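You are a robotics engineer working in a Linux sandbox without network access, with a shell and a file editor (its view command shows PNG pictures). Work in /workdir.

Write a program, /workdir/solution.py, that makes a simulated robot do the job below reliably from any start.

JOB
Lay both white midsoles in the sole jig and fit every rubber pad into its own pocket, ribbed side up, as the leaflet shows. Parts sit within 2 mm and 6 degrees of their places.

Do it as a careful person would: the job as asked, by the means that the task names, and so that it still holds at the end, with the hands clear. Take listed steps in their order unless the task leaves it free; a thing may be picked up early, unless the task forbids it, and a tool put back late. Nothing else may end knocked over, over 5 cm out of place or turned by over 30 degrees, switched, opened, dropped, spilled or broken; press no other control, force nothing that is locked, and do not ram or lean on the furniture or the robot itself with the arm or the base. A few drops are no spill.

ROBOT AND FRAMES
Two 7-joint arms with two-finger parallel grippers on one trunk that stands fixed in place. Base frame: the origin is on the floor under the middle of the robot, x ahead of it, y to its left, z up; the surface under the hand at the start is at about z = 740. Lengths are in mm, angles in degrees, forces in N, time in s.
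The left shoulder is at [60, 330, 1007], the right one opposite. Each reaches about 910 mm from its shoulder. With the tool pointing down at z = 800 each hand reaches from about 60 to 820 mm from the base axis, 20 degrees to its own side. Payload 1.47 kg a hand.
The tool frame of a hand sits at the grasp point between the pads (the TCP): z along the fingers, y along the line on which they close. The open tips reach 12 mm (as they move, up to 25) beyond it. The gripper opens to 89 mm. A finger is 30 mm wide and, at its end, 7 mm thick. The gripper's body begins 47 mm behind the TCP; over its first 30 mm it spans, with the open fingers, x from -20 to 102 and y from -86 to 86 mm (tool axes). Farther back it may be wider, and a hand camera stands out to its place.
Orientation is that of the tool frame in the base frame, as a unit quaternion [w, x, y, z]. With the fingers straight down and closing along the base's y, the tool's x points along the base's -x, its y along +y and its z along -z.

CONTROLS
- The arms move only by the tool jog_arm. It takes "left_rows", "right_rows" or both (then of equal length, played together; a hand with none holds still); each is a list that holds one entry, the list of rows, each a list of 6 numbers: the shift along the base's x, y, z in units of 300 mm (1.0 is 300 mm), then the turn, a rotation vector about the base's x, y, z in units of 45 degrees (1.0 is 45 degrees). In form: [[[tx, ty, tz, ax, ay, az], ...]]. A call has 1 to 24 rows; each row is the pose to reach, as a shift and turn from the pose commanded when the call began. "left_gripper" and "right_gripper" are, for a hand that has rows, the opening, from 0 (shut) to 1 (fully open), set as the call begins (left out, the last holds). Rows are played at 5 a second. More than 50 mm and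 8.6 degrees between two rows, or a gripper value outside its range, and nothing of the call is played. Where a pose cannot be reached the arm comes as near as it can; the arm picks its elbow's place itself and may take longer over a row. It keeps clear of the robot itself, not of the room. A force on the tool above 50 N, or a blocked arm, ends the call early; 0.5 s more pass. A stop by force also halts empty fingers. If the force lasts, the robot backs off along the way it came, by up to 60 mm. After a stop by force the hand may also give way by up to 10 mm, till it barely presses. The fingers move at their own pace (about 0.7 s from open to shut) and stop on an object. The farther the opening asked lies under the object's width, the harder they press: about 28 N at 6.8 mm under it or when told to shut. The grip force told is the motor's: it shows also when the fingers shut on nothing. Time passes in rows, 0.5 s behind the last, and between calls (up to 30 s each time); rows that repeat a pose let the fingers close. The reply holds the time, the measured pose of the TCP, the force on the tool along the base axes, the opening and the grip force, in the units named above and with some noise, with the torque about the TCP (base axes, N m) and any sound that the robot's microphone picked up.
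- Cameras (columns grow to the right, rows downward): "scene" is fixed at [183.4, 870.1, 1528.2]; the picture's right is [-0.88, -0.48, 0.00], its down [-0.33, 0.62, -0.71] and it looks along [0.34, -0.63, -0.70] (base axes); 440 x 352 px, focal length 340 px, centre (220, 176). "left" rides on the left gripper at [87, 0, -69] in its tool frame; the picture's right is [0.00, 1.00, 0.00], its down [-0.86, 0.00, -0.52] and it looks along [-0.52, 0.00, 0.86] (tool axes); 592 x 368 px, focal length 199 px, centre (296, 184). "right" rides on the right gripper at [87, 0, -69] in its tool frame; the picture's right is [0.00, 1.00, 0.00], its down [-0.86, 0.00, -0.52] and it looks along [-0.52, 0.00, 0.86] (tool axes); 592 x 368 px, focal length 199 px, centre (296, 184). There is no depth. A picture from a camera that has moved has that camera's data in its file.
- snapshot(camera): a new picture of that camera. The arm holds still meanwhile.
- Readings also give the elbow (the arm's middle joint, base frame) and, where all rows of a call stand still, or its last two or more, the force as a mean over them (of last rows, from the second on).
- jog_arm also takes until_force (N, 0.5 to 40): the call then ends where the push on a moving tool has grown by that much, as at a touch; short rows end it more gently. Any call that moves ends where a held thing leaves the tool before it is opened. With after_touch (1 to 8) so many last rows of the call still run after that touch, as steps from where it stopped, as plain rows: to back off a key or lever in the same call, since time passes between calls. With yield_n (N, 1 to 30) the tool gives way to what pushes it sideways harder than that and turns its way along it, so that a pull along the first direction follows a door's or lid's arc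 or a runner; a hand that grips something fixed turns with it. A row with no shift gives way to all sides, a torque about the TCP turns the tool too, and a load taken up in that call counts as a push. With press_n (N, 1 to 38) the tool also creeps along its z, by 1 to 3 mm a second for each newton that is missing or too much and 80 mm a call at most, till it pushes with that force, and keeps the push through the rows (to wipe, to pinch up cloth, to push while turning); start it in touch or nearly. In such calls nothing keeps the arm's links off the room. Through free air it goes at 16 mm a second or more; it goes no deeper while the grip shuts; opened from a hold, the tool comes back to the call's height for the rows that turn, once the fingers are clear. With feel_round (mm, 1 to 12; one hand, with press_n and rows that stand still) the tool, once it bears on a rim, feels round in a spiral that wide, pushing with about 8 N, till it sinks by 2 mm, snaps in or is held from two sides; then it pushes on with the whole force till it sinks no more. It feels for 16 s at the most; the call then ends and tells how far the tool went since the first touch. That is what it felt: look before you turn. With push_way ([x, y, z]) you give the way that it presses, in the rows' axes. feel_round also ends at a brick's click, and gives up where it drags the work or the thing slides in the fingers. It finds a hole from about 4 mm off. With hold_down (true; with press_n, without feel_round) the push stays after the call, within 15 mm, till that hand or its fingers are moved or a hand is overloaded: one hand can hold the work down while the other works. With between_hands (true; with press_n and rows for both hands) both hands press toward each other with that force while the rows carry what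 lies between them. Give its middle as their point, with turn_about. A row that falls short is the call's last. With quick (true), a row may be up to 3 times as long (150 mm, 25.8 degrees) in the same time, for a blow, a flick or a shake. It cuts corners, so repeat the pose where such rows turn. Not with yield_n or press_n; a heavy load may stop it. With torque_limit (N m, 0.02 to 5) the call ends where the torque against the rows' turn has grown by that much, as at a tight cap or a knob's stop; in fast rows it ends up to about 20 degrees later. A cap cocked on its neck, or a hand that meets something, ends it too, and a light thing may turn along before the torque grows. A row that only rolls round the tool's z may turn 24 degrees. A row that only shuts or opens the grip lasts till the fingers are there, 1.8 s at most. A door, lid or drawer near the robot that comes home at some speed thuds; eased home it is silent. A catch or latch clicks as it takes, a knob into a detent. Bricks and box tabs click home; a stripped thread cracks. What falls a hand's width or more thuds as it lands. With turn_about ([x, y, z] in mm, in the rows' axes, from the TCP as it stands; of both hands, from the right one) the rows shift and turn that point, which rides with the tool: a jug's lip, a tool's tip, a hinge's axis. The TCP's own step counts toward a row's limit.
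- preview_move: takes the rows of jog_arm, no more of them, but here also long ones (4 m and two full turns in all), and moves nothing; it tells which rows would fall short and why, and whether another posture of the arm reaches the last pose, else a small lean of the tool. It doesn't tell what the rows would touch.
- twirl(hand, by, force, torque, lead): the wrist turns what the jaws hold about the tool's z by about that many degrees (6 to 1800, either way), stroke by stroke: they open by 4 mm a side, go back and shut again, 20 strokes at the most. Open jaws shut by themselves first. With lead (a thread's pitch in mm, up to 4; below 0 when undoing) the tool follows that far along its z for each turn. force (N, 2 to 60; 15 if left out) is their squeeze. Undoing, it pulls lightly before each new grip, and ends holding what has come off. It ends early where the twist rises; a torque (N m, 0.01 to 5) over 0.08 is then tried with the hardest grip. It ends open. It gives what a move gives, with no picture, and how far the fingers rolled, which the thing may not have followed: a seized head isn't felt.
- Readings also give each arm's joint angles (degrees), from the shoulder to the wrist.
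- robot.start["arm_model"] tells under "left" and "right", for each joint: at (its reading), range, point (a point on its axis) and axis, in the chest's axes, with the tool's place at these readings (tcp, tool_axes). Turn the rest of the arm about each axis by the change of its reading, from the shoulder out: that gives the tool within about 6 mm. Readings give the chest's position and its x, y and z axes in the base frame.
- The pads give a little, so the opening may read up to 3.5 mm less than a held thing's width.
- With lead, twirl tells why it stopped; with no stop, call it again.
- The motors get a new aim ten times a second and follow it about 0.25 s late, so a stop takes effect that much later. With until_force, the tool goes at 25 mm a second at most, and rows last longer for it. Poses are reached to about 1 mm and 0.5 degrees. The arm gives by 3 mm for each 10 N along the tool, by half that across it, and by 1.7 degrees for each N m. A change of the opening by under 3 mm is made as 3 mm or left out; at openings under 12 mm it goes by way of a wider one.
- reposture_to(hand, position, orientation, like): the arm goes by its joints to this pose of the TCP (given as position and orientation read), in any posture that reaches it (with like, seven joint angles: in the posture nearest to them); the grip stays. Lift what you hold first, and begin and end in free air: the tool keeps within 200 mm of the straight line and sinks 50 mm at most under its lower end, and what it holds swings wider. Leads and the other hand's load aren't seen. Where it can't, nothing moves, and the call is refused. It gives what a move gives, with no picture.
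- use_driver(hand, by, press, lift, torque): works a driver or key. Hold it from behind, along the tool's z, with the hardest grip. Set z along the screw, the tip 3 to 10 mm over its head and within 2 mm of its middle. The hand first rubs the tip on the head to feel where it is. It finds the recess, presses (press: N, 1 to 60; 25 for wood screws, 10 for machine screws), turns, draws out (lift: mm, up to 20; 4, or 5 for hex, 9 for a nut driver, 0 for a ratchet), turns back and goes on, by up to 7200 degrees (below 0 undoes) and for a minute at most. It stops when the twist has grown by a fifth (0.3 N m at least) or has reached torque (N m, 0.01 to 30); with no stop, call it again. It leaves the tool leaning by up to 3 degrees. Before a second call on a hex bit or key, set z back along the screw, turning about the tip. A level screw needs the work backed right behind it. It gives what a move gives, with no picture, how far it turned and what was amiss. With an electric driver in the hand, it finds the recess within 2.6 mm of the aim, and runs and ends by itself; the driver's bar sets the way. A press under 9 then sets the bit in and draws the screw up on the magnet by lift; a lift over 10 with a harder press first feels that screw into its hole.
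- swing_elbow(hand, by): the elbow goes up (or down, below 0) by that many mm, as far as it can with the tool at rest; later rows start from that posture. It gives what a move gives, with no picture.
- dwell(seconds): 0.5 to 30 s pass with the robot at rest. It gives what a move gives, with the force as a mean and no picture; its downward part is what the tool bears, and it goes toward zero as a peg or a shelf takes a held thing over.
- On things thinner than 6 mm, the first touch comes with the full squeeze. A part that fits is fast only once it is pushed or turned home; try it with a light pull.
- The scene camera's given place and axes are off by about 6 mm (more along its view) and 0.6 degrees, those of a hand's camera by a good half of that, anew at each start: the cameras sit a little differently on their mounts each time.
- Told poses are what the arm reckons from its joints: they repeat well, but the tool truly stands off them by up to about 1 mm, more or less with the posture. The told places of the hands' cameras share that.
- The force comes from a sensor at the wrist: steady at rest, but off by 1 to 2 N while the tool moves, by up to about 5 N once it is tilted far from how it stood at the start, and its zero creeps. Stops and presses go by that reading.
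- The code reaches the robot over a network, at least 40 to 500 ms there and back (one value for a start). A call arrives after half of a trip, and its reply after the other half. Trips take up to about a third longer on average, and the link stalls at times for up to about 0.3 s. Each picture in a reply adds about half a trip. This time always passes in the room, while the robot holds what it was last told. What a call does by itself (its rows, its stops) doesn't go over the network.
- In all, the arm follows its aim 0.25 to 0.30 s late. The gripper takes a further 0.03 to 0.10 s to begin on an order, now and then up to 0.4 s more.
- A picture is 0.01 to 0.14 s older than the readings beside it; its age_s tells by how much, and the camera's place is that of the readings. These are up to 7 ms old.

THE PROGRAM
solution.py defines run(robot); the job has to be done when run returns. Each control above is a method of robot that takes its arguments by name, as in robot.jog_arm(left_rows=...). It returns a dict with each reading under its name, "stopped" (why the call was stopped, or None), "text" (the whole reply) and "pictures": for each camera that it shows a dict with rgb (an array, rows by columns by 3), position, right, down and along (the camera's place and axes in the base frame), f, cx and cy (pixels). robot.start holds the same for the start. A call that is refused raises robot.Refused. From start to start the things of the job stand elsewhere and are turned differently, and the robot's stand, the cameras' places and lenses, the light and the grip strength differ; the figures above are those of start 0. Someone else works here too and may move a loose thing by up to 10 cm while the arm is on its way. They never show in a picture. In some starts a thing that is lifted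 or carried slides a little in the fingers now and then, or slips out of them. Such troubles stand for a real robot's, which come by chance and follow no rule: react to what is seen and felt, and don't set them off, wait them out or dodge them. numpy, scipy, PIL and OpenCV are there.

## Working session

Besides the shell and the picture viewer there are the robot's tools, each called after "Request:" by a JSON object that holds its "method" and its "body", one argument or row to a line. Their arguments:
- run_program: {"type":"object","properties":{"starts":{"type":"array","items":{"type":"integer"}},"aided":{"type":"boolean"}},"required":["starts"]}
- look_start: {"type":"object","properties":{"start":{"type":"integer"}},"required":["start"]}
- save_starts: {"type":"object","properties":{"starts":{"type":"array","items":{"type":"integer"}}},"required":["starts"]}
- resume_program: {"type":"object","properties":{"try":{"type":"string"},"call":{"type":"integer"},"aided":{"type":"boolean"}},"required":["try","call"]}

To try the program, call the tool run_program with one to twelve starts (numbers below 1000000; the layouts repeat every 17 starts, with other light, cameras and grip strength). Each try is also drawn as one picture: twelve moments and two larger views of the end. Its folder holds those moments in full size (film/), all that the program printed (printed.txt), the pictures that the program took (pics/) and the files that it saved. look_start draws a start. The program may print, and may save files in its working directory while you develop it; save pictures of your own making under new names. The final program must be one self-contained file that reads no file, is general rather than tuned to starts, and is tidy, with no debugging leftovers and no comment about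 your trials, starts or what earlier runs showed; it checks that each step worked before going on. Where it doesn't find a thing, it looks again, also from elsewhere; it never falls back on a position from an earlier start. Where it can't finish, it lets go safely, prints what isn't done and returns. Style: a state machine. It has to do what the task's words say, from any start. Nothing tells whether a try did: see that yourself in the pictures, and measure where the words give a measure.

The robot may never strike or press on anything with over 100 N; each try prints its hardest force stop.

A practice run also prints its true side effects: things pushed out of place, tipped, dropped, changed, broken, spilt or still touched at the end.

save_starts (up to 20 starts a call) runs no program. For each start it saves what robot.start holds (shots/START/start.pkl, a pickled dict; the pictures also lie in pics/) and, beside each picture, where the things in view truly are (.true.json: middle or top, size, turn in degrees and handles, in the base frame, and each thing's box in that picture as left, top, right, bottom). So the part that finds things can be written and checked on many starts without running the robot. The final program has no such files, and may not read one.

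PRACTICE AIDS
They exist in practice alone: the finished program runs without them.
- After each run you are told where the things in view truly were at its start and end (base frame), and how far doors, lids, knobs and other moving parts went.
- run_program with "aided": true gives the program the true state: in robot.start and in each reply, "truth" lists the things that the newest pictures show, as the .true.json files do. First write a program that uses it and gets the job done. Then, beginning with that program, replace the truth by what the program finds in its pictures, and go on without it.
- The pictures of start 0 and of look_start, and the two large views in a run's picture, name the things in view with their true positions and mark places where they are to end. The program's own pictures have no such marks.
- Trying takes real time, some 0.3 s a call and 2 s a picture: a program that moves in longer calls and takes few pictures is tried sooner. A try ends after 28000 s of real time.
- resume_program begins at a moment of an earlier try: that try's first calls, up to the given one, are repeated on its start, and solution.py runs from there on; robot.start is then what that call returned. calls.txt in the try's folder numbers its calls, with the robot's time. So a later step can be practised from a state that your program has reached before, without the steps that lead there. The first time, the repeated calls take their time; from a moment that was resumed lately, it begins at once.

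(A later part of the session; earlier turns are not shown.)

```bash
cd /workdir && cat src/b_vision.py src/c_arm.py src/d_room.py
```

```text
# ---------------------------------------------------------------- seeing

Fit = namedtuple('Fit', 'place quality count misfit')


def fill(mask, polygon, value):
    cv2.fillPoly(mask, [np.round(np.clip(polygon, -2e4, 2e4) * 16).astype(np.int32)], value, cv2.LINE_8, 4)


def blur(image, sigma):
    return cv2.GaussianBlur(image, (0, 0), sigma)


class Sheet:
    """A level square raster in the base frame; columns run along x, rows along y."""

    def __init__(self, centre, half, z, cell):
        self.cell, self.z, self.size = cell, z, 2 * int(half / cell) + 1
        self.origin = np.asarray(centre[:2], float) - cell * (self.size // 2)

    def points(self):
        x, y = np.meshgrid(*(start + self.cell * np.arange(self.size) for start in self.origin))
        return np.dstack([x, y, np.full_like(x, self.z)])

    def cells(self, xy):
        return (np.asarray(xy) - self.origin) / self.cell

    def xy(self, column, row):
        return self.origin + self.cell * np.array([column, row], float)


class View:
    """A picture with its camera, corrected for how the camera sits on its mount."""

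    def __init__(self, picture, mount):
        self.rgb = picture['rgb'].astype(np.float32)
        self.free = np.ones(self.rgb.shape[:2], np.uint8)
        self.focal, self.middle = picture['f'], np.array([picture['cx'], picture['cy']]) - 0.5
        axes = np.array([picture['right'], picture['down'], picture['along']], float)
        self.told = np.array(picture['position'], float), Rotation.from_matrix(axes).as_matrix()
        self.eye, self.axes = self.camera(mount)

    def camera(self, mount):
        eye, axes = self.told
        return eye + mount[:3] @ axes, rotation(mount[3:]) @ axes

    def local(self, points):
        return (points - self.eye) @ self.axes.T

    def project(self, points):
        local = self.local(points)
        return self.middle + self.focal * local[..., :2] / np.maximum(local[..., 2:], 1.0)

    def hide(self, solid, margin=2):
        """Marks what a convex solid covers as not to be used."""
        hull = cv2.convexHull(self.project(solid).astype(np.float32))[:, 0]
        cover = np.zeros_like(self.free)
        fill(cover, hull, 1)
        self.free = self.free & (cv2.dilate(cover, np.ones((2 * margin + 1,) * 2, np.uint8)) == 0)

    def sample(self, pixels):
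        grid = np.clip(pixels, -9, 9999).astype(np.float32)
        values = cv2.remap(self.rgb, grid, None, cv2.INTER_CUBIC, borderMode=cv2.BORDER_REPLICATE)
        return np.maximum(values, 1.0), cv2.remap(self.free, grid, None, cv2.INTER_NEAREST) > 0

    def from_above(self, sheet, slant=62):
        """The picture laid onto a level sheet, and where it is valid."""
        points = sheet.points()
        values, valid = self.sample(self.project(points))
        steep = np.linalg.norm(points[..., :2] - self.eye[:2], axis=2) < (self.eye[2] - sheet.z) * np.tan(np.radians(slant))
        return values, valid & steep

    def trace(self, edge, place, reach):
        """Looks for an edge within reach of where it should be: its points, pixels, pixel normals and weights."""
        normals = at_height(edge.normals, 0) @ attitude(place).T
        facing = ((self.eye - to_world(place, at_height(edge.points, edge.z))) * normals).sum(1) > 0
        points = at_height(edge.points, np.where(facing, edge.foot, edge.z))
        world = to_world(place, points)
        pixels = self.project(world)
        tangent = self.project(world + np.cross(attitude(place)[:, 2], normals) * 0.2) - pixels
        across = tangent[:, ::-1] * (1, -1) / (np.linalg.norm(tangent, axis=1)[:, None] + 1e-9)
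        scale = ((self.project(world + normals * 0.2) - pixels) * across).sum(1) / 0.2
        across, scale = across * np.sign(scale)[:, None], np.abs(scale)
        limit = np.clip(reach * scale, 1.2, 20)
        steps = np.arange(-np.ceil(limit.max()) - 4, np.ceil(limit.max()) + 4.1, 0.25)
        colours, valid = self.sample(pixels[:, None] + steps[:, None] * across[:, None])
        values = colours @ edge.channel / colours.mean((1, 2))[:, None]
        if edge.look in ('rise', 'fall'):
            answer = gaussian_filter1d(values, 3.0, order=1) * (8 if edge.look == 'rise' else -8)
        else:
            sigma = 4 * np.clip(0.6 * np.median(scale), 0.8, 2)
            answer = gaussian_filter1d(values, sigma, order=2) * sigma ** 2 * (2 if edge.look == 'dark' else -2)
        spread = np.abs(steps) / limit[:, None]
        best = np.where(spread <= 1, answer * (1 - 0.4 * spread ** 2), -9).argmax(1)
        before, peak, after = (answer[np.arange(len(best)), best + k] for k in (-1, 0, 1))
        offset = steps[best] + 0.25 * np.clip((after - before) / (2 * np.maximum(2 * peak - before - after, 1e-9)), -1, 1)
        seen = (valid | (np.abs(steps) > np.minimum(limit, 3)[:, None] + 1)).all(1) & valid[np.arange(len(best)), best]
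        weight = np.clip((peak - 0.015) / 0.05, 0, 1)
        return [part[seen] for part in (points, pixels + offset[:, None] * across, across, weight, scale)]


def fit_edges(views, edges, start, spread, reaches):
    """Moves a model from start until its edges meet those in the pictures; spread is the doubt in each number."""
    place, spread = np.array(start, float), np.maximum(np.array(spread, float), 1e-4)

    def traced(reach):
        return [[np.concatenate(part) for part in zip(*(view.trace(edge, place, reach) for edge in edges))]
                for view in views]

    def gaps(found, at):
        return np.concatenate([((view.project(to_world(at, points)) - pixels) * across).sum(1)
                               for view, (points, pixels, across, _, _) in zip(views, found)])

    for reach in reaches:
        found = traced(reach)
        weight, scale = (np.concatenate([part[k] for part in found]) for k in (3, 4))
        if weight.sum() < 12:
            return Fit(place, 0.0, len(weight), 9.0)
        for _ in range(3):
            gap = gaps(found, place)
            slope = np.column_stack([(gaps(found, place + step) - gap) / 0.01 for step in 0.01 * np.eye(6)])
            trust = weight / (1 + (gap / np.maximum(0.3 * reach * scale, 0.4)) ** 2) * 100 / weight.sum()
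            place = place - np.linalg.solve(slope.T @ (slope * trust[:, None]) + np.diag(spread ** -2),
                                            slope.T @ (trust * gap) + (place - start) * spread ** -2)
    found = traced(2.2)
    weight, scale = (np.concatenate([part[k] for part in found]) for k in (3, 4))
    if weight.sum() < 12:
        return Fit(place, 0.0, len(weight), 9.0)
    gap = np.abs(gaps(found, place)) / np.minimum(np.maximum(scale, 1.3), 99)
    return Fit(place, float(np.mean((gap < 0.6) & (weight > 0.3))), len(gap),
               float(np.average(np.minimum(gap, 1.2) ** 2, weights=weight)))


def band_pass(image, valid, fine, coarse):
    mask = valid.astype(np.float32)
    return mask * (blur(image * mask, fine) / (blur(mask, fine) + 1e-6)
                   - blur(image * mask, coarse) / (blur(mask, coarse) + 1e-6))


@lru_cache(maxsize=None)
def pattern(shape, cell, coarse):
    """How a part looks from above after band_pass, and the area that counts; drawn four times finer."""
    sheet = Sheet((0, 0), shape.radius + 4 * coarse, 0, cell / 4)
    image, area = np.zeros((2, sheet.size, sheet.size), np.float32)
    for polygon, shade in shape.shades:
        fill(image, sheet.cells(polygon), shade)
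    fill(area, sheet.cells(shape.outline), 1)
    area = cv2.dilate(area, cv2.getStructuringElement(cv2.MORPH_ELLIPSE, (2 * int(1.2 * coarse / sheet.cell) + 1,) * 2))
    return (blur(image, 3.5) - blur(image, coarse / sheet.cell)) * area, area


def match(image, valid, shape, sheet, yaws, coarse):
    """Slides and turns a part's pattern over an image on the sheet: (score, place) for each yaw, the best first."""
    image = np.clip(band_pass(image.astype(np.float32), valid, 0.7, coarse / sheet.cell), -0.25, 0.25)
    fine, area = pattern(shape, sheet.cell, coarse)
    half = int((shape.radius + 1.5 * coarse) / sheet.cell)
    results = []
    for yaw in yaws:
        c, s = 4 * heading(yaw)
        warp = np.array([[c, s, len(fine) // 2 - half * (c + s)], [-s, c, len(fine) // 2 - half * (c - s)]])
        kernel, support = (cv2.warpAffine(part, warp, (2 * half + 1,) * 2, flags=cv2.INTER_LINEAR | cv2.WARP_INVERSE_MAP)
                           for part in (fine, area))
        energy = cv2.filter2D(image ** 2 + 1e-4, -1, support, borderType=cv2.BORDER_CONSTANT)
        score = cv2.filter2D(image, -1, kernel, borderType=cv2.BORDER_CONSTANT)
        score /= np.sqrt(np.maximum(energy, 1e-4 * support.sum()) * (kernel ** 2).sum())
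        _, best, _, cell = cv2.minMaxLoc(score)
        results.append((best, flat_place(sheet.xy(*cell), sheet.z - shape.height, yaw)))
    return sorted(results, key=lambda result: -result[0])

# ---------------------------------------------------------------- the arms

FULL_OPENING = 88.9
SHOULDER, WRIST_BACK, WRIST_OUT, STRETCH = np.array([60.0, 330.0, 1007.0]), 247.0, 76.0, 640.0
POINTING_DOWN = np.diag([-1.0, 1.0, -1.0])


def tip_length(opening):
    """How far the finger tips reach beyond the TCP."""
    return float(np.interp(opening, (0, 12.9, 26.9, 39.9, 52.8, 70.7, 88.9), (24.4, 25.1, 24.9, 24.3, 22.5, 18.4, 12.2)))


def block(xs, ys, zs):
    return np.array(list(product(xs, ys, zs)), float)


def finger_solids(opening):
    """The fingers and their levers as convex solids in the tool frame."""
    tip, face = tip_length(opening), opening / 2
    solids = [block((-15, 15), (face, face + 7), (tip, tip - 12)),
              block((-15, 15), (face, face + 12.5), (tip - 11, tip - 44)),
              np.vstack([block((-16, 16), (face + 4, face + 24), (tip - 34, tip - 50)),
                         block((-16, 16), (5, min(face + 51, 86)), (-47, -62))])]
    return solids + [solid * (1, -1, 1) for solid in solids]


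FINGER_FACE = block(np.arange(-15, 15.1), (0,), np.arange(-12, 0.1, 0.5))
PALM = block((-26, 26), (-55, 55), (-47, -90))
HAND_BULK = np.vstack([block((-26, 0, 26), (-55, -20, 20, 55), (-47, -68)),
                       block((-38, 0, 38), (-55, -20, 20, 55), (-90, -120, -150)),
                       block((60, 85, 110), (-13, 13), (-63, -97)), block((-58,), (-20, 20), (-80, -117)),
                       block((-42, 0, 42), (-42, 0, 42), (-180, -215, -250, -290))])


class Pose(namedtuple('Pose', 'xyz yaw lean')):
    """A tool pose. At yaw 0 the camera rides on the robot's side; lean is the way and angle the tips swing out."""

    @property
    def axes(self):
        return rotation((self.lean[1], -self.lean[0], 0)) @ rotation((0, 0, self.yaw)) @ POINTING_DOWN

    def moved(self, x=0.0, y=0.0, z=0.0):
        return self._replace(xyz=self.xyz + (x, y, z))

    def at_z(self, z):
        return self.moved(z=z - self.xyz[2])

    def world(self, points):
        return np.asarray(points, float) @ self.axes.T + self.xyz

    def toward(self, other, share):
        return Pose(*(a + (b - a) * share for a, b in zip(self, other)))

    def gap_to(self, other):
        return float(np.abs(np.hstack(self) - np.hstack(other)).max())

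    def steps_to(self, other, stride, turn):
        angle = abs(other.yaw - self.yaw) + np.linalg.norm(other.lean - self.lean)
        count = int(max(1, np.ceil(np.linalg.norm(other.xyz - self.xyz) / stride), np.ceil(angle / turn)))
        return [self.toward(other, (k + 1) / count) for k in range(count)]

    def overhang(self, opening):
        """How far the lowest corner of the fingers lies under the TCP."""
        return self.xyz[2] - self.world(np.vstack(finger_solids(opening)[::3]))[:, 2].min()


def upright(xyz, yaw):
    return Pose(np.array(xyz, float), float(yaw), np.zeros(2))


def pose_from(xyz, axes, near_yaw):
    lean = np.degrees(np.arctan2(np.linalg.norm(axes[:2, 2]), -axes[2, 2])) * heading(bearing(axes[:, 2]))
    yaw = -bearing(Pose(xyz, 0.0, lean).axes.T @ axes[:, 0])
    return Pose(xyz, near_yaw + wrap(yaw - near_yaw), lean)


class Arm:
    def __init__(self, robot, name):
        self.robot, self.name, self.side = robot, name, 1 if name == 'left' else -1
        self.shoulder = SHOULDER * (1, self.side, 1)
        self.reply, self.mount = robot.start, np.zeros(6)
        turn = self.side * (self.read('joint angles')[6] + 180)
        self.aim = upright(self.read('position'), self.outward(self.read('position')) + turn)
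        self.aim = self.pose
        eye, axes = View(robot.start['pictures'][name], self.mount).told
        self.eye, self.lens = (eye - self.aim.xyz) @ self.aim.axes, axes @ self.aim.axes

    def read(self, what):
        return np.array(self.reply[f'{self.name}_{what}'], float)

    @property
    def opening(self):
        return float(self.read('gripper_width'))

    @property
    def pose(self):
        axes = Rotation.from_quat(np.roll(self.read('orientation'), -1)).as_matrix()
        return pose_from(self.read('position'), axes, self.aim.yaw)

    def outward(self, xy):
        return bearing(np.asarray(xy[:2]) - self.shoulder[:2])

    def unwound(self, pose):
        """The same pose, with its yaw counted within the range of the wrist."""
        out = self.outward(pose.xyz)
        return pose._replace(yaw=out + self.side * (self.side * (pose.yaw - out) % 360))

    def slack(self, pose):
        """How much farther the arm could stretch, and how much farther the wrist could turn."""
        along = pose.axes[:, 2]
        wrist = pose.xyz - WRIST_BACK * along - self.shoulder
        axial = wrist @ along
        radial = np.linalg.norm(wrist - axial * along) - WRIST_OUT
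        out = self.outward(pose.xyz)
        turn = self.side * (pose.yaw - out)
        sideways = abs(pose.lean @ heading(out + 90))
        return min(STRETCH - np.hypot(axial, radial), radial - 130), min(turn, 360 - turn) - 12 - sideways

    def reaches(self, pose):
        return min(self.slack(pose)) >= 0

    def play(self, poses, opening=None, **options):
        """Runs through the poses; returns why it stopped early, if it did."""
        for first in range(0, len(poses), 20):
            part, back = poses[first:first + 20], self.aim.axes.T
            rows = [np.r_[(pose.xyz - self.aim.xyz) / 300,
                          Rotation.from_matrix(pose.axes @ back).as_rotvec(degrees=True) / 45].tolist() for pose in part]
            if opening is not None:
                options[f'{self.name}_gripper'] = float(np.clip(opening / FULL_OPENING, 0, 1))
            self.reply = self.robot.jog_arm(**{f'{self.name}_rows': [rows]}, **options)
            self.aim = part[-1]
            stopped = self.reply['stopped']
            if stopped or 'press_n' in options or self.pose.gap_to(self.aim) > 4:
                self.aim = self.pose
                return stopped or 'not there'
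        return None

    def move(self, *goals, opening=None, stride=40):
        poses = []
        for begin, goal in zip((self.aim, *goals), goals):
            poses += begin.steps_to(goal, stride, 8)
        return self.play(poses + poses[-1:], opening)

    def set_opening(self, opening):
        self.play([self.aim] * 3, opening)

    def touch(self, goal, force):
        """Goes toward the goal until the tool meets something; tells whether it did."""
        return self.play(self.aim.steps_to(goal, 1.5, 8), until_force=force) is not None

    @property
    def swivel(self):
        """How far the elbow stands to the side of its upright posture."""
        return abs((self.read('elbow') - self.shoulder)[:2] @ heading(self.outward(self.aim.xyz) + 90))

    @property
    def wound_up(self):
        return abs(self.read('joint angles')[2]) > 85

    def raise_elbow(self):
        self.reply = self.robot.swing_elbow(hand=self.name, by=300)
        self.aim = self.pose

    def reposture(self):
        """Takes up the upright posture anew; the tool swings about on the way."""
        out = self.outward(self.aim.xyz)
        like = [-self.side * out, 5, 0, 115, 0, 60, self.side * (self.aim.yaw - out) - 180]
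        self.reply = self.robot.reposture_to(hand=self.name, position=self.read('position').tolist(),
                                             orientation=self.read('orientation').tolist(), like=[float(a) for a in like])
        self.aim = self.unwound(self.pose)

    def look(self):
        view = View(self.robot.snapshot(camera=self.name)['pictures'][self.name], self.mount)
        for solid in (*finger_solids(self.opening), PALM):
            view.hide(self.pose.world(solid), 1 if self.mount.any() else 7)
        return view


# ---------------------------------------------------------------- the room and ways through it

CRUISE = 46.0  # above the table: clears the jig with soles and pads in it
NO_LOAD = np.zeros((0, 3))


class Thing:
    """A loose part. Until a pad has been seen from near, only its kind and rough position are known."""

    def __init__(self, kind, place, score=1.0, side=None):
        self.kind, self.place, self.score, self.side = kind, place, score, side
        self.failed_grips = Counter()

    @property
    def shape(self):
        return shape_of(self.kind, self.side or 1)

    @property
    def footprint(self):
        if self.side is None:
            return self.place[:2] + self.shape.radius * np.array([heading(-a) for a in range(0, 360, 30)])
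        return self.shape.footprint(self.place)


class Room:
    """What is known of the table and the things on it."""

    def __init__(self):
        self.table, self.jig, self.leaflet = 740.0, None, None
        self.loose, self.soles, self.fitted, self.blocked_spots = [], {}, set(), []

    def open_sides(self, kind):
        return [side for side in SIDES if (kind, side) not in self.fitted]

    def seat(self, kind, side):
        """The place where a part belongs."""
        if kind == 'sole':
            return shifted(self.jig, shape_of(kind, side).seat, JIG_HEIGHT)
        return shifted(self.soles[side], shape_of(kind, side).seat, SOLE_HEIGHT - POCKET_DEPTH)

    def hide_fitted(self, view, kinds, but=None):
        for kind, side in self.fitted - {but}:
            if kind in kinds:
                view.hide(shape_of(kind, side).solid(self.seat(kind, side), 0 if kind == 'sole' else POCKET_DEPTH), 1)

    def obstacles(self, but):
        """Outlines and heights of all that lies on the table."""
        jig = shape_of('jig')
        found = [(thing.footprint, thing.place[2] + thing.shape.height) for thing in self.loose if thing is not but]
        found += [(self.jig[:2] + turned(grown(bed, 7), self.jig[3]), self.table + 35) for bed in jig.beds.values()]
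        return [*found, (jig.footprint(self.jig), self.table + JIG_HEIGHT)]

    def finger_gap(self, pose, opening, but):
        """How much room the fingers have beside them."""
        tip, face = tip_length(opening), opening / 2
        finger = np.vstack([block(range(-15, 16, 6), (face, face + 7), tip - np.array([0, 4, 8])),
                            block(range(-15, 16, 6), (face, face + 12.5), tip - np.array([11, 20, 30, 40]))])
        points = pose.world(np.vstack([finger, finger * (1, -1, 1)]))
        return min(gap_outside(outline, points[points[:, 2] < top + 2]).min(initial=99.0)
                   for outline, top in self.obstacles(but))

    def free_spots(self, radius, but):
        """Spots around the jig with bare table within that radius."""
        spots = np.array(list(product(np.arange(300.0, 760, 20), self.jig[1] + np.arange(-340.0, 341, 20))))
        outlines = [outline for outline, _ in self.obstacles(but)] + [xy + box(30, 30) for xy in self.blocked_spots]
        if self.leaflet is not None:
            outlines.append(self.leaflet_solid()[:, :2])
        return spots[np.min([gap_outside(outline, spots) for outline in outlines], 0) > radius]

    def leaflet_solid(self):
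        ridge = LEAFLET_HEIGHT / np.tan(np.radians(LEAFLET_LEAN))
        ends = (-LEAFLET_WIDTH / 2, LEAFLET_WIDTH / 2)
        return to_world(self.leaflet, np.vstack([block(ends, (0, LEAFLET_DEPTH), (0,)),
                                                 block(ends, (ridge,), (LEAFLET_HEIGHT,))]))

    def leaflet_gap(self, points):
        if self.leaflet is None:
            return np.inf
        x, y, z = ((points - self.leaflet[:3]) @ attitude(self.leaflet)).T
        c, s = heading(LEAFLET_LEAN)
        return np.max([z * c - y * s, np.abs(x) - LEAFLET_WIDTH / 2, z - LEAFLET_HEIGHT, y - LEAFLET_DEPTH], 0).min()

    def clear(self, pose, opening, load=NO_LOAD, margin=10.0):
        """Whether the hand and its load keep off the leaflet, and the hand's body above all that lies on the table."""
        bulk = pose.world(HAND_BULK)
        rest = pose.world(np.vstack([*finger_solids(opening), load]))
        over_jig = self.jig is None or np.linalg.norm(bulk[:, :2] - self.jig[:2], axis=1) < 200
        return ((bulk[:, 2] > self.table + np.where(over_jig, 42, 28)).all()
                and self.leaflet_gap(np.vstack([bulk, rest])) > margin)

    def lifted(self, pose, opening, load=NO_LOAD):
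        lowest = min(pose.xyz[2] - pose.overhang(opening), pose.world(load)[:, 2].min(initial=np.inf))
        return pose.moved(z=max(0.0, self.table + CRUISE - lowest))

    def route(self, arm, goal, opening, load=NO_LOAD):
        """A way up, across and down to the goal, drawn back toward the robot where the leaflet is in the way."""
        first, last = (self.lifted(pose, opening, load) for pose in (arm.aim, goal))
        ways = []
        for back in (0, 50, 100, 170, 250):
            limit = max(max(first.xyz[0], last.xyz[0]) - back, min(first.xyz[0], last.xyz[0]) - back / 2, 400)
            corners = [first, *(pose.moved(x=min(0, limit - pose.xyz[0])) for pose in (first, last)), last]
            across = [self.lifted(pose, opening, load) for a, b in zip(corners, corners[1:])
                      if a.gap_to(b) > 0.01 for pose in a.steps_to(b, 35, 7.5)]
            if all(self.clear(pose, opening, load, 6) for pose in across):
                ways.append([first, *across, goal])
                if all(min(arm.slack(pose)) > -8 for pose in across):
                    return ways[-1]
        return ways[0] if ways else None

    def sight(self, arm, target, height, ahead, yaws=None):
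        """The pose from which the hand's camera has the target best in view, and what speaks against it."""
        out = heading(arm.outward(target))
        if yaws is None:
            yaws = arm.outward(target) + arm.side * np.arange(30, 331, 30)
        best = None, np.inf
        for lean, back, yaw in product((0, 16, 32, 44), (0, 30, 60, 100, 150), yaws):
            cost = back + 1.2 * lean + 0.06 * abs(yaw - arm.aim.yaw)
            if cost >= best[1]:
                continue
            pose = Pose(np.zeros(3), yaw, lean * out)
            eye = target + np.r_[-ahead * heading(yaw) - back * out, height]
            pose = self.lifted(pose.moved(*(eye - pose.world(arm.eye))), FULL_OPENING / 2)
            right, down, along = arm.lens @ ((target - pose.world(arm.eye)) @ pose.axes)
            in_view = abs(right) < 0.9 * along and -0.72 * along < down < 0.15 * along
            line = np.linspace(pose.world(arm.eye), target, 12)
            if in_view and arm.reaches(pose) and self.clear(pose, FULL_OPENING, margin=14) and self.leaflet_gap(line) > 4:
                best = pose, cost
        return best
```

```bash
cd /workdir && cat src/e_find.py src/f_plan.py; cat dbg.py lg.py build.py viz.py dev.py
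```

```text
# ---------------------------------------------------------------- finding things

def find_leaflet(views, table):
    """The middle of the leaflet's front edge, found by the dark pictures on its sheet."""
    sheet = np.array(list(product(np.arange(-200.0, 201, 13), np.arange(8.0, 240, 11))))
    ink = np.max([depth_inside(patch, sheet) for patch in LEAFLET_PATCHES], 0).clip(-3, 3)
    c, s = heading(LEAFLET_LEAN)
    model = np.column_stack([sheet[:, 0], sheet[:, 1] * c, sheet[:, 1] * s])

    def scores(view, corners, yaw):
        points = at_height(corners, table)[:, None] + model @ rotation((0, 0, yaw)).T
        colours, valid = view.sample(view.project(points))
        count = valid.sum(1, keepdims=True) + 1e-6
        a, b = ((part - (part * valid).sum(1, keepdims=True) / count) * valid for part in (-np.log(colours[..., 0]), ink))
        return (a * b).sum(1) / np.sqrt(((a * a).sum(1) + 1) * ((b * b).sum(1) + 1)) * np.sqrt(count[:, 0] / len(ink))

    centre, score = np.array([790.0, 0.0, -90.0]), 0.0
    for spans, steps in (((170, 400, 30), (20, 20, 6)), ((24, 24, 6), (6, 6, 2)), ((6, 6, 2), (1.5, 1.5, 0.5))):
        xs, ys, yaws = (np.arange(c - span, c + span + 0.1, step) for c, span, step in zip(centre, spans, steps))
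        corners = np.array(list(product(xs, ys)))
        table_of_scores = np.array([np.sort([scores(view, corners, yaw) for view in views], 0)[-2:].mean(0) for yaw in yaws])
        turn, corner = np.unravel_index(table_of_scores.argmax(), table_of_scores.shape)
        centre, score = np.r_[corners[corner], yaws[turn]], table_of_scores.max()
    return flat_place(centre, table, centre[2]), score


def sheet_before(view, z, cell, half=420):
    """The stretch of table that a camera has well in view."""
    return Sheet(view.eye[:2] + 0.5 * view.axes[2, :2] * (view.eye[2] - z), half, z, cell)


def find_part(view, shape, sheet, yaws):
    """The best fit of the jig or of a midsole on a sheet."""
    colours, valid = view.from_above(sheet)
    channel, coarse, reaches = (BLUE, 5.0, (4, 2.5, 1.5)) if shape.kind == 'sole' else (RED, 7.0, (9, 5, 3, 2))
    place = match(np.log(colours @ channel), valid, shape, sheet, yaws, coarse)[0][1]
    return fit_edges([view], shape.edges, place, (8, 8, 4, 4, 0.6, 0.6), reaches)


def share_of_table(view, sheet, taken=()):
    """Each cell's colour as a share of the colour of the bare table around it, and where that is known."""
    colours, valid = view.from_above(sheet)
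    bare = valid.astype(np.uint8)
    for outline in taken:
        fill(bare, sheet.cells(grown(outline, 5)), 0)
    small = (sheet.size // 4,) * 2
    logs, bare = (cv2.resize(part, small, interpolation=cv2.INTER_AREA) for part in (np.log(colours), bare.astype(np.float32)))
    weight = bare = (bare > 0.99).astype(np.float32)
    typical = np.median(logs[bare >= bare.max()], 0)
    for sigma in (50, 35, 22):
        sigma /= 4 * sheet.cell
        table = (blur(logs * weight[..., None], sigma) + 1e-3 * typical) / (blur(weight, sigma)[..., None] + 1e-3)
        gap = logs - table
        weight = bare * (0.01 + ((gap.mean(2) > -0.12) & (np.ptp(gap, axis=2) < 0.2))).astype(np.float32)
    return colours / np.exp(cv2.resize(table, (sheet.size,) * 2)), valid


def colour_cells(share, kind):
    """Where the colour is that of this kind of pad."""
    def split(colour):
        return np.log(colour.mean(-1)), colour / colour.mean(-1, keepdims=True)

    (light, tint), (own_light, own_tint) = split(share), split(np.array(COLOURS[kind]))
    off = np.linalg.norm(tint - own_tint, axis=-1)
    if kind == 'outer':
        return (off < 0.1) & (np.abs(light - own_light + 0.04) < 0.28)
    if kind == 'heel':
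        return (off < 0.2) & (light < own_light + 0.45)
    rival = np.min([np.linalg.norm(tint - split(np.array(other))[1], axis=-1) for other in COLOURS.values()], 0)
    return (off < 0.36) & (off <= rival) & (np.abs(light - own_light) < 0.7)


def pad_blobs(view, sheet, taken, kinds=COLOURS):
    """Patches of a pad's colour and size: (kind, xy, score)."""
    share, valid = share_of_table(view, sheet, taken)
    share = blur(share, 1.8 / sheet.cell)
    bare = (np.abs(np.log(share)).max(2) < 0.33) & valid
    blobs = []
    for kind in kinds:
        cells = cv2.morphologyEx((colour_cells(share, kind) & valid).astype(np.uint8), cv2.MORPH_OPEN, np.ones((4, 4)))
        count, labels, stats, middles = cv2.connectedComponentsWithStats(cells)
        area = cv2.contourArea(shape_of(kind).outline.astype(np.float32)) / sheet.cell ** 2
        for label in range(1, count):
            size = np.log(stats[label, cv2.CC_STAT_AREA] / area) - 0.1
            if abs(size) < 0.9:
                away = cv2.distanceTransform((labels != label).astype(np.uint8), cv2.DIST_L2, 3) * sheet.cell
                alone = bare[(away > 7) & (away < 14)].mean()
                blobs.append((kind, sheet.xy(*middles[label]), np.exp(-size ** 2) * (0.2 + 0.8 * alone ** 2)))
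    return blobs


def gather_pads(blobs, table):
    """Joins the sightings from several views. What truly lies on the table is seen at one spot from everywhere."""
    things = []
    for kind, xy, score in sorted(blobs, key=lambda blob: -blob[2]):
        same = [thing for thing in things if thing.kind == kind and np.linalg.norm(thing.place[:2] - xy) < 22]
        if same:
            gap = xy - same[0].place[:2]
            score *= np.exp(-(gap @ gap) / 20 ** 2)
            same[0].place[:2] += gap * score / (same[0].score + score)
            same[0].score += score
        else:
            things.append(Thing(kind, flat_place(xy, table, 0), score))
    return things


def rib_direction(grooves, offsets):
    """The yaw (up to half a turn) of the ribs around the middle of a sheet, and how strongly they show."""
    window = np.exp(-(offsets ** 2).sum(2) / (2 * 9.0 ** 2))
    shade = ((grooves - np.average(grooves, weights=window)) * window / window.sum()).ravel()
    yaws = np.arange(0.0, 180, 2)
    phases = offsets.reshape(-1, 2) @ np.array([heading(yaw + 90) for yaw in yaws]).T / GROOVE_PITCH
    strength = np.abs(shade @ np.exp(2j * np.pi * phases))
    return yaws[strength.argmax()], strength.max()


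def identify_pad(view, kind, near, z):
    """Which of the pair lies there, and how: the readings (side, fit), the best first, and how its ribs show."""
    sheet = Sheet(near, shape_of(kind).radius + 12, z + PAD_HEIGHT, 0.7)
    colours, valid = view.from_above(sheet)
    image = blur(np.log(colours @ shape_of(kind).vivid), 0.7).astype(np.float32)
    grooves = valid * (image - cv2.morphologyEx(image, cv2.MORPH_CLOSE, cv2.getStructuringElement(cv2.MORPH_ELLIPSE, (7, 7))))
    yaw, ribs = rib_direction(grooves, sheet.points()[..., :2] - near)
    readings = []
    for side in SIDES if kind not in ALIKE else (1,):
        shape = shape_of(kind, side)
        for _, place in match(grooves, valid, shape, sheet, (yaw, yaw - 180), 3.0):
            fits = [fit_edges([view], [shape.rim, shape.ribs], shifted(place, (along, 0), 0), (3, 3, 0, 4, 0, 0),
                              (2, 1.5, 1)) for along in (-2, 0, 2)]
            readings.append((side, min(fits, key=lambda fit: fit.misfit)))
    return sorted(readings, key=lambda reading: reading[1].misfit), ribs


def calibrate_mount(views, places, table):
    """How a camera sits on its mount, from pictures of the jig taken with the wrist turned different ways.

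    Returns the mount, the jig's place and the typical gap in pixels that is left.
    """
    shape, views = shape_of('jig'), [copy(view) for view in views]
    traces = [[np.concatenate(part) for part in zip(*(view.trace(edge, place, 1.5) for edge in shape.lines.values()))]
              for view, place in zip(views, places)]

    def gaps(guess):
        jig, parts = flat_place(guess[6:], table, guess[8]), []
        for view, (points, pixels, across, weight, _) in zip(views, traces):
            view.eye, view.axes = view.camera(guess[:6])
            parts.append(((view.project(to_world(jig, points)) - pixels) * across).sum(1) * np.sqrt(weight))
        return np.concatenate([*parts, guess[:6] / (2, 2, 4, 0.4, 0.4, 0.4)])

    result = least_squares(gaps, np.r_[np.zeros(6), places[0][:2], places[0][3]], loss='soft_l1', f_scale=0.7)
    return result.x[:6], flat_place(result.x[6:], table, result.x[8]), float(np.median(np.abs(result.fun)))


# ---------------------------------------------------------------- planning a move

SEAT_DEPTHS = {'sole': 12.0, 'flex': 3.3}  # how far down the fingers reach; a pad's pocket leaves them 4.5
PAD_SEAT_DEPTH, FIRM_DEPTH = 4.5, 8.0
SHIFT_COST = 3.0

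Plan = namedtuple('Plan', 'hold goal side')  # side is None where the part is only shifted on the table


class Hold(namedtuple('Hold', 'arm shape grip flip pitch depth')):
    """A way to take a part: flip turns the hand round, pitch leans it about the line on which the fingers close."""

    @property
    def opening(self):
        return min(self.grip.width + 12, FULL_OPENING)

    def pose(self, place):
        yaw = place[3] + self.grip.line - 90 + self.flip
        pose = Pose(np.zeros(3), yaw, self.pitch * heading(yaw))
        face = pose.world(FINGER_FACE + (0, 0, tip_length(self.grip.width)))
        lowest = face[:, 2].min()
        middle = face[face[:, 2] < lowest + self.depth, :2].mean(0)
        xy = place[:2] + turned(self.grip.point, place[3]) - middle
        return self.arm.unwound(pose.moved(*xy, place[2] + self.shape.height - self.depth - lowest))


class Load:
    """A part as it sits between the fingers."""

    def __init__(self, shape, place, pose):
        self.shape = shape
        self.origin, self.axes = (place[:3] - pose.xyz) @ pose.axes, pose.axes.T @ attitude(place)
        self.points = (shape.solid(place) - pose.xyz) @ pose.axes

    def place(self, pose):
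        return place_from(pose.world(self.origin), pose.axes @ self.axes)

    def pose(self, place, tilt):
        axes = rotation((tilt[1], -tilt[0], 0)) @ attitude(place) @ self.axes.T
        return pose_from(place[:3] - axes @ self.origin, axes, 0.0)


def workable(room, arm, pose, opening, load=NO_LOAD, spare=0.0):
    """Whether the hand can take this pose, and come straight down to it."""
    return all(min(arm.slack(at)) >= spare and room.clear(at, opening, load)
               for at in (pose, room.lifted(pose, opening, load)))


def putting_pose(room, arm, load, place, opening, spare=0.0):
    """The pose that brings the load to a place, and by how much the load has to tilt for the arm to reach."""
    for tilt in (0, 1.5, 3, 4.5, 6, 8, 10):
        pose = arm.unwound(load.pose(place, tilt * heading(arm.outward(place))))
        if workable(room, arm, pose, opening, load.points, spare):
            return pose, tilt
    return None, np.inf


def picking_cost(room, thing, hold):
    pose = hold.pose(thing.place)
    if not workable(room, hold.arm, pose, hold.opening, spare=3):
        return np.inf
    on_table = thing.place[2] < room.table + 3
    squeeze = max(0.0, 3 - room.finger_gap(pose, hold.opening, thing)) if on_table else 0.0
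    return 2.0 * thing.failed_grips[hold.grip.line] + 0.8 * squeeze


def seatings(room, arms, thing):
    """The holds with which a part can go into a seat, the easiest first: (cost, plan)."""
    shape, found = thing.shape, []
    sides = room.open_sides(thing.kind) if thing.kind in ALIKE else [thing.side]
    for side, arm, flip, pitch in product(sides, arms, (0, 180), (0, -8, 8, -16, 16, -24, 24)):
        hold = Hold(arm, shape, shape.grips[0], flip, pitch, SEAT_DEPTHS.get(thing.kind, PAD_SEAT_DEPTH))
        seat = room.seat(thing.kind, side)
        pose, tilt = putting_pose(room, arm, Load(shape, seat, hold.pose(seat)), seat, hold.opening, spare=3)
        if pose is not None:
            winding = abs(arm.side * (pose.yaw - arm.outward(seat)) - 180)
            cost = (0.3 * abs(pitch) + tilt) * (2 if thing.kind == 'flex' else 1)
            found.append((cost + 0.004 * apart(thing.place, seat)[0] + 0.003 * winding, Plan(hold, seat, side)))
    return sorted(found, key=lambda option: option[0])


def shifting_goal(room, hold, place, thing, then=None):
    """A free place near by where a part in this hold can be laid, to be taken up again with another."""
    spots = room.free_spots(hold.shape.radius + 24, thing)
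    for spot in spots[np.argsort(np.linalg.norm(spots - place[:2], axis=1))]:
        for turn in (0, -25, 25, -50, 50):
            goal = flat_place(spot, room.table, place[3] + hold.arm.outward(spot) - hold.arm.outward(place) + turn)
            if all(workable(room, way.arm, way.pose(goal), way.opening, spare=15) for way in (then, hold) if way):
                return goal
    return None


def plan_move(room, arms, thing):
    """Takes a part straight to its seat if it lies well for that, or else to a place where it does."""
    options = seatings(room, arms, thing)
    if not options:
        return None
    cost, direct = min(((cost + picking_cost(room, thing, plan.hold), plan) for cost, plan in options),
                       key=lambda option: option[0])
    if thing.place[2] > room.table + 3:
        cost = np.inf
    if cost <= options[0][0] + SHIFT_COST:
        return direct
    shape, shifts = thing.shape, []
    depth = SEAT_DEPTHS['sole'] if thing.kind == 'sole' else FIRM_DEPTH
    for pitch in range(0, 56, 5):
        for arm, grip, flip, sign in product(arms, shape.grips, (0, 180), (-1, 1)[:1 + (pitch > 0)]):
            hold = Hold(arm, shape, grip, flip, sign * pitch, depth)
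            extra = 0.1 * pitch + (0 if grip is shape.grips[0] else 1 + 0.02 * grip.width + 0.15 * grip.skew)
            shifts.append((extra + picking_cost(room, thing, hold), hold))
        if min(option[0] for option in shifts) < 0.1 * pitch:
            break
    for effort, hold in sorted(shifts, key=lambda option: option[0])[:6]:
        goal = shifting_goal(room, hold, thing.place, thing, options[0][1].hold) if effort < np.inf else None
        if goal is not None:
            return Plan(hold, goal, None)
    return direct if cost < np.inf else None


# ---- development harness
import pickle, sys, time, traceback
_LOG = []
_fit_edges = fit_edges
def _r(x, n=1): return np.round(x, n).tolist()
def fit_edges(views, edges, start, spread, reaches):
    f = _fit_edges(views, edges, start, spread, reaches)
    who = sys._getframe(1).f_code.co_name
    if who in ('fit_beds', 'refit_sole', 'grip', 'aim', 'verify', 'approach', 'held_place', 'seated_place'):
        print('     fit', who, 'q', round(f.quality, 2), 'n', f.count, 'mis', round(f.misfit, 2), 'd', _r(f.place - np.array(start)))
        _LOG.append(dict(kind='fit', who=who, state=_J[0].state, part=_J[0].thing and _J[0].thing.kind, fit=tuple(f), start=np.array(start), shot=_J[0].shots - 1))
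    return f
_J = [None]
class Spy:
    def __init__(s, robot): s.r = robot; s.start = robot.start; s.last = robot.start; s.Refused = robot.Refused; s.n = 0
    def __getattr__(s, name):
        def call(**k):
            r = getattr(s.r, name)(**k); s.n += 1; j = _J[0]
            if name == 'snapshot':
                j.shots += 1; a = j.arm
                _LOG.append(dict(kind='shot', state=j.state, hand=k['camera'], pic=r['pictures'][k['camera']], mount=a.mount, call=s.n, truth=r.get('truth'),
                                 reply={q: v for q, v in a.reply.items() if q not in ('pictures', 'truth', 'text', 'arm_model')},
                                 thing=j.thing and (j.thing.kind, j.thing.side, j.thing.place.copy()), load=j.load and j.load.place(a.pose),
                                 jig=j.room.jig, soles=dict(j.room.soles), fitted=set(j.room.fitted), side=j.plan and j.plan.side, table=j.room.table))
            else:
                s.last = r
                if r['stopped'] and 'until_force' not in k: print('     STOP', name, r['stopped'])
                if 'until_force' in k:
                    h = j.arm.name; print('     touch', _r(r[h + '_position'], 2), 'f', _r(r[h + '_wrist_force']), 'w', r[h + '_gripper_width'], '' if r['stopped'] else 'NONE')
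                if name != 'jog_arm': print('     ', name)
            return r
        return call
def _wrap_state(name):
    f = getattr(Job, name)
    def g(self):
        self.state = name
        extra = ''
        if name == 'approach':
            h = self.plan.hold; extra = f'{self.thing.kind} {self.thing.side} at {_r(self.thing.place[:4])} {h.arm.name} line {h.grip.line} flip {h.flip} pitch {h.pitch} -> {self.plan.side} {_r(self.plan.goal[:4])}'
        if name == 'insert':
            seat = self.room.seat(self.thing.kind, self.plan.side); p, t = putting_pose(self.room, self.arm, self.load, seat, self.arm.opening)
            extra = f'want {p and _r(p.xyz, 2)} tilt {t} w {self.arm.opening}'
        if name == 'choose' and self.tries.get('said') != self.tries['surveys', None]:
            self.tries['said'] = self.tries['surveys', None]
            extra = f'table {self.room.table:.2f} jig {self.room.jig is not None and _r(self.room.jig[:4])} leaflet {self.room.leaflet is not None and _r(self.room.leaflet[:4])} ' + str([(t.kind, round(float(t.score), 1), _r(t.place[:2], 0)) for t in self.room.loose])
        print(f'[{self.robot.n} t={self.robot.last["t"]:.0f}] {name} {extra}')
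        return f(self)
    g.__name__ = name
    setattr(Job, name, g)
for _n in 'start survey calibrate take_stock choose locate gauge_bed search approach grip carry lay_down aim insert check recover inspect finish turn_over'.split():
    if hasattr(Job, _n): _wrap_state(_n)
_print = print
_OUT = None
def print(*a, **k):
    k.pop('file', None); _print(*a, file=_OUT, **k); _OUT.flush()
    t = str(a[0]) if a else ''
    if not t.startswith((' ', '[')) and not t.endswith('is in'): _print(f'[{_J[0].robot.n}]', *a, **k)
def run(robot):
    global _OUT; _OUT = open('full.txt', 'w')
    j = Job(Spy(robot)); j.shots = 0; _J[0] = j
    try: j.run()
    except Exception: print(traceback.format_exc())
    pickle.dump(_LOG, open('log.pkl', 'wb'))
from viz import *
np.set_printoptions(linewidth=200,suppress=True,precision=2)
def shots(d): return [l for l in pickle.load(open(d+'/log.pkl','rb')) if l['kind']=='shot']
def fits(d): return [l for l in pickle.load(open(d+'/log.pkl','rb')) if l['kind']=='fit']
def view(l): return mkview(l,l['mount'] if l['mount'].any() else None)
def big(v,k=2.2,gain=1.3): return cv2.resize(np.clip(v.rgb*gain*(0.6+0.4*v.free[...,None]),0,255).astype(np.uint8),None,fx=k,fy=k,interpolation=cv2.INTER_CUBIC)
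import sys,glob
parts=sorted(glob.glob('/workdir/src/[a-h]_*.py'))
core=''.join(open(p).read() for p in parts)
open('/workdir/core.py','w').write(core)
if len(sys.argv)>1:
    extra=''.join(open(p).read() for p in sys.argv[1:] if p!='final')
    open('/workdir/solution.py','w').write(core+extra)
from core import *
import dev
def overlay(v,edges,place,reach=2.2,k=5,half=55,gain=1.5):
    c=np.round(v.project(to_world(place,[[0,0,5]]))[0]).astype(int)
    M=np.array([[k,0,-(c[0]-half)*k],[0,k,-(c[1]-half)*k]],float)
    im=cv2.warpAffine(np.clip(v.rgb*gain*(0.6+0.4*v.free[...,None]),0,255).astype(np.uint8),M,(2*half*k,2*half*k),flags=cv2.INTER_CUBIC)
    for e in edges:
        pts,pix,ac,w,sc=v.trace(e,place,reach)
        for a,b,ww in zip(v.project(to_world(place,pts)),pix,w):
            A=tuple(np.round(M@[*a,1]).astype(int).tolist());B=tuple(np.round(M@[*b,1]).astype(int).tolist())
            cv2.line(im,A,B,(255,255,0) if ww>.3 else (255,0,255),1); cv2.circle(im,A,1,(0,255,0),-1)
    return im
import pickle,glob
REC=['runs/010_start1']+sorted(glob.glob('runs/011_start*'),key=lambda s:int(s.split('start')[1]))
def load(d): return pickle.load(open(d+'/log.pkl','rb'))
def mkview(l,mount=None):
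    h=l['hand']; r=l['reply']; v=View(l['pic'],np.zeros(6) if mount is None else mount)
    R=Rotation.from_quat(np.roll(r[h+'_orientation'],-1)).as_matrix()
    for s in (*finger_solids(r[h+'_gripper_width']),PALM): v.hide(s@R.T+r[h+'_position'],7 if mount is None else 1)
    return v
import numpy as np, cv2, pickle
from PIL import Image
def cam(pic):
    return np.array(pic['position'],float), np.array([pic['right'],pic['down'],pic['along']],float)
def proj(pic,P):
    c,A=cam(pic); q=(np.asarray(P,float)-c)@A.T
    return np.stack([pic['cx']+pic['f']*q[...,0]/q[...,2],pic['cy']+pic['f']*q[...,1]/q[...,2]],-1)
def ortho(pic,c,yaw,z,w,h,res,off=-0.5):
    """u to the right = local x, up = local y"""
    u=(np.arange(int(w/res))+.5)*res-w/2; v=h/2-(np.arange(int(h/res))+.5)*res
    U,V=np.meshgrid(u,v); a=np.radians(yaw)
    P=np.stack([c[0]+U*np.cos(a)-V*np.sin(a),c[1]+U*np.sin(a)+V*np.cos(a),0*U+z],-1)
    px=(proj(pic,P)+off).astype(np.float32)
    return cv2.remap(pic['rgb'],px[...,0],px[...,1],cv2.INTER_CUBIC)
def grid(ims,n):
    h=max(i.shape[0] for i in ims); w=max(i.shape[1] for i in ims)
    W=np.zeros((h*((len(ims)+n-1)//n),w*n,3),np.uint8)
    for k,i in enumerate(ims): W[(k//n)*h:(k//n)*h+i.shape[0],(k%n)*w:(k%n)*w+i.shape[1]]=i
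    return W
def save(im,name='m1.png'): Image.fromarray(im).save(name)
from scipy.spatial.transform import Rotation as Rot
def corrected(pic,d):
    c,A=cam(pic); p=dict(pic); A2=Rot.from_rotvec(np.radians(d[3:])).as_matrix()@A
    p['position']=c+d[:3]@A; p['right'],p['down'],p['along']=A2
    return p
def load15():
    L=pickle.load(open('runs/005_start15/log.pkl','rb'));T=pickle.load(open('runs/005_start15/T.pkl','rb'))
    Q,D,K=pickle.load(open('jig_outline.pkl','rb'))
    for l in L: l['pic']=corrected(l['pic'],D[l['hand']])
    return L,T,Q
```

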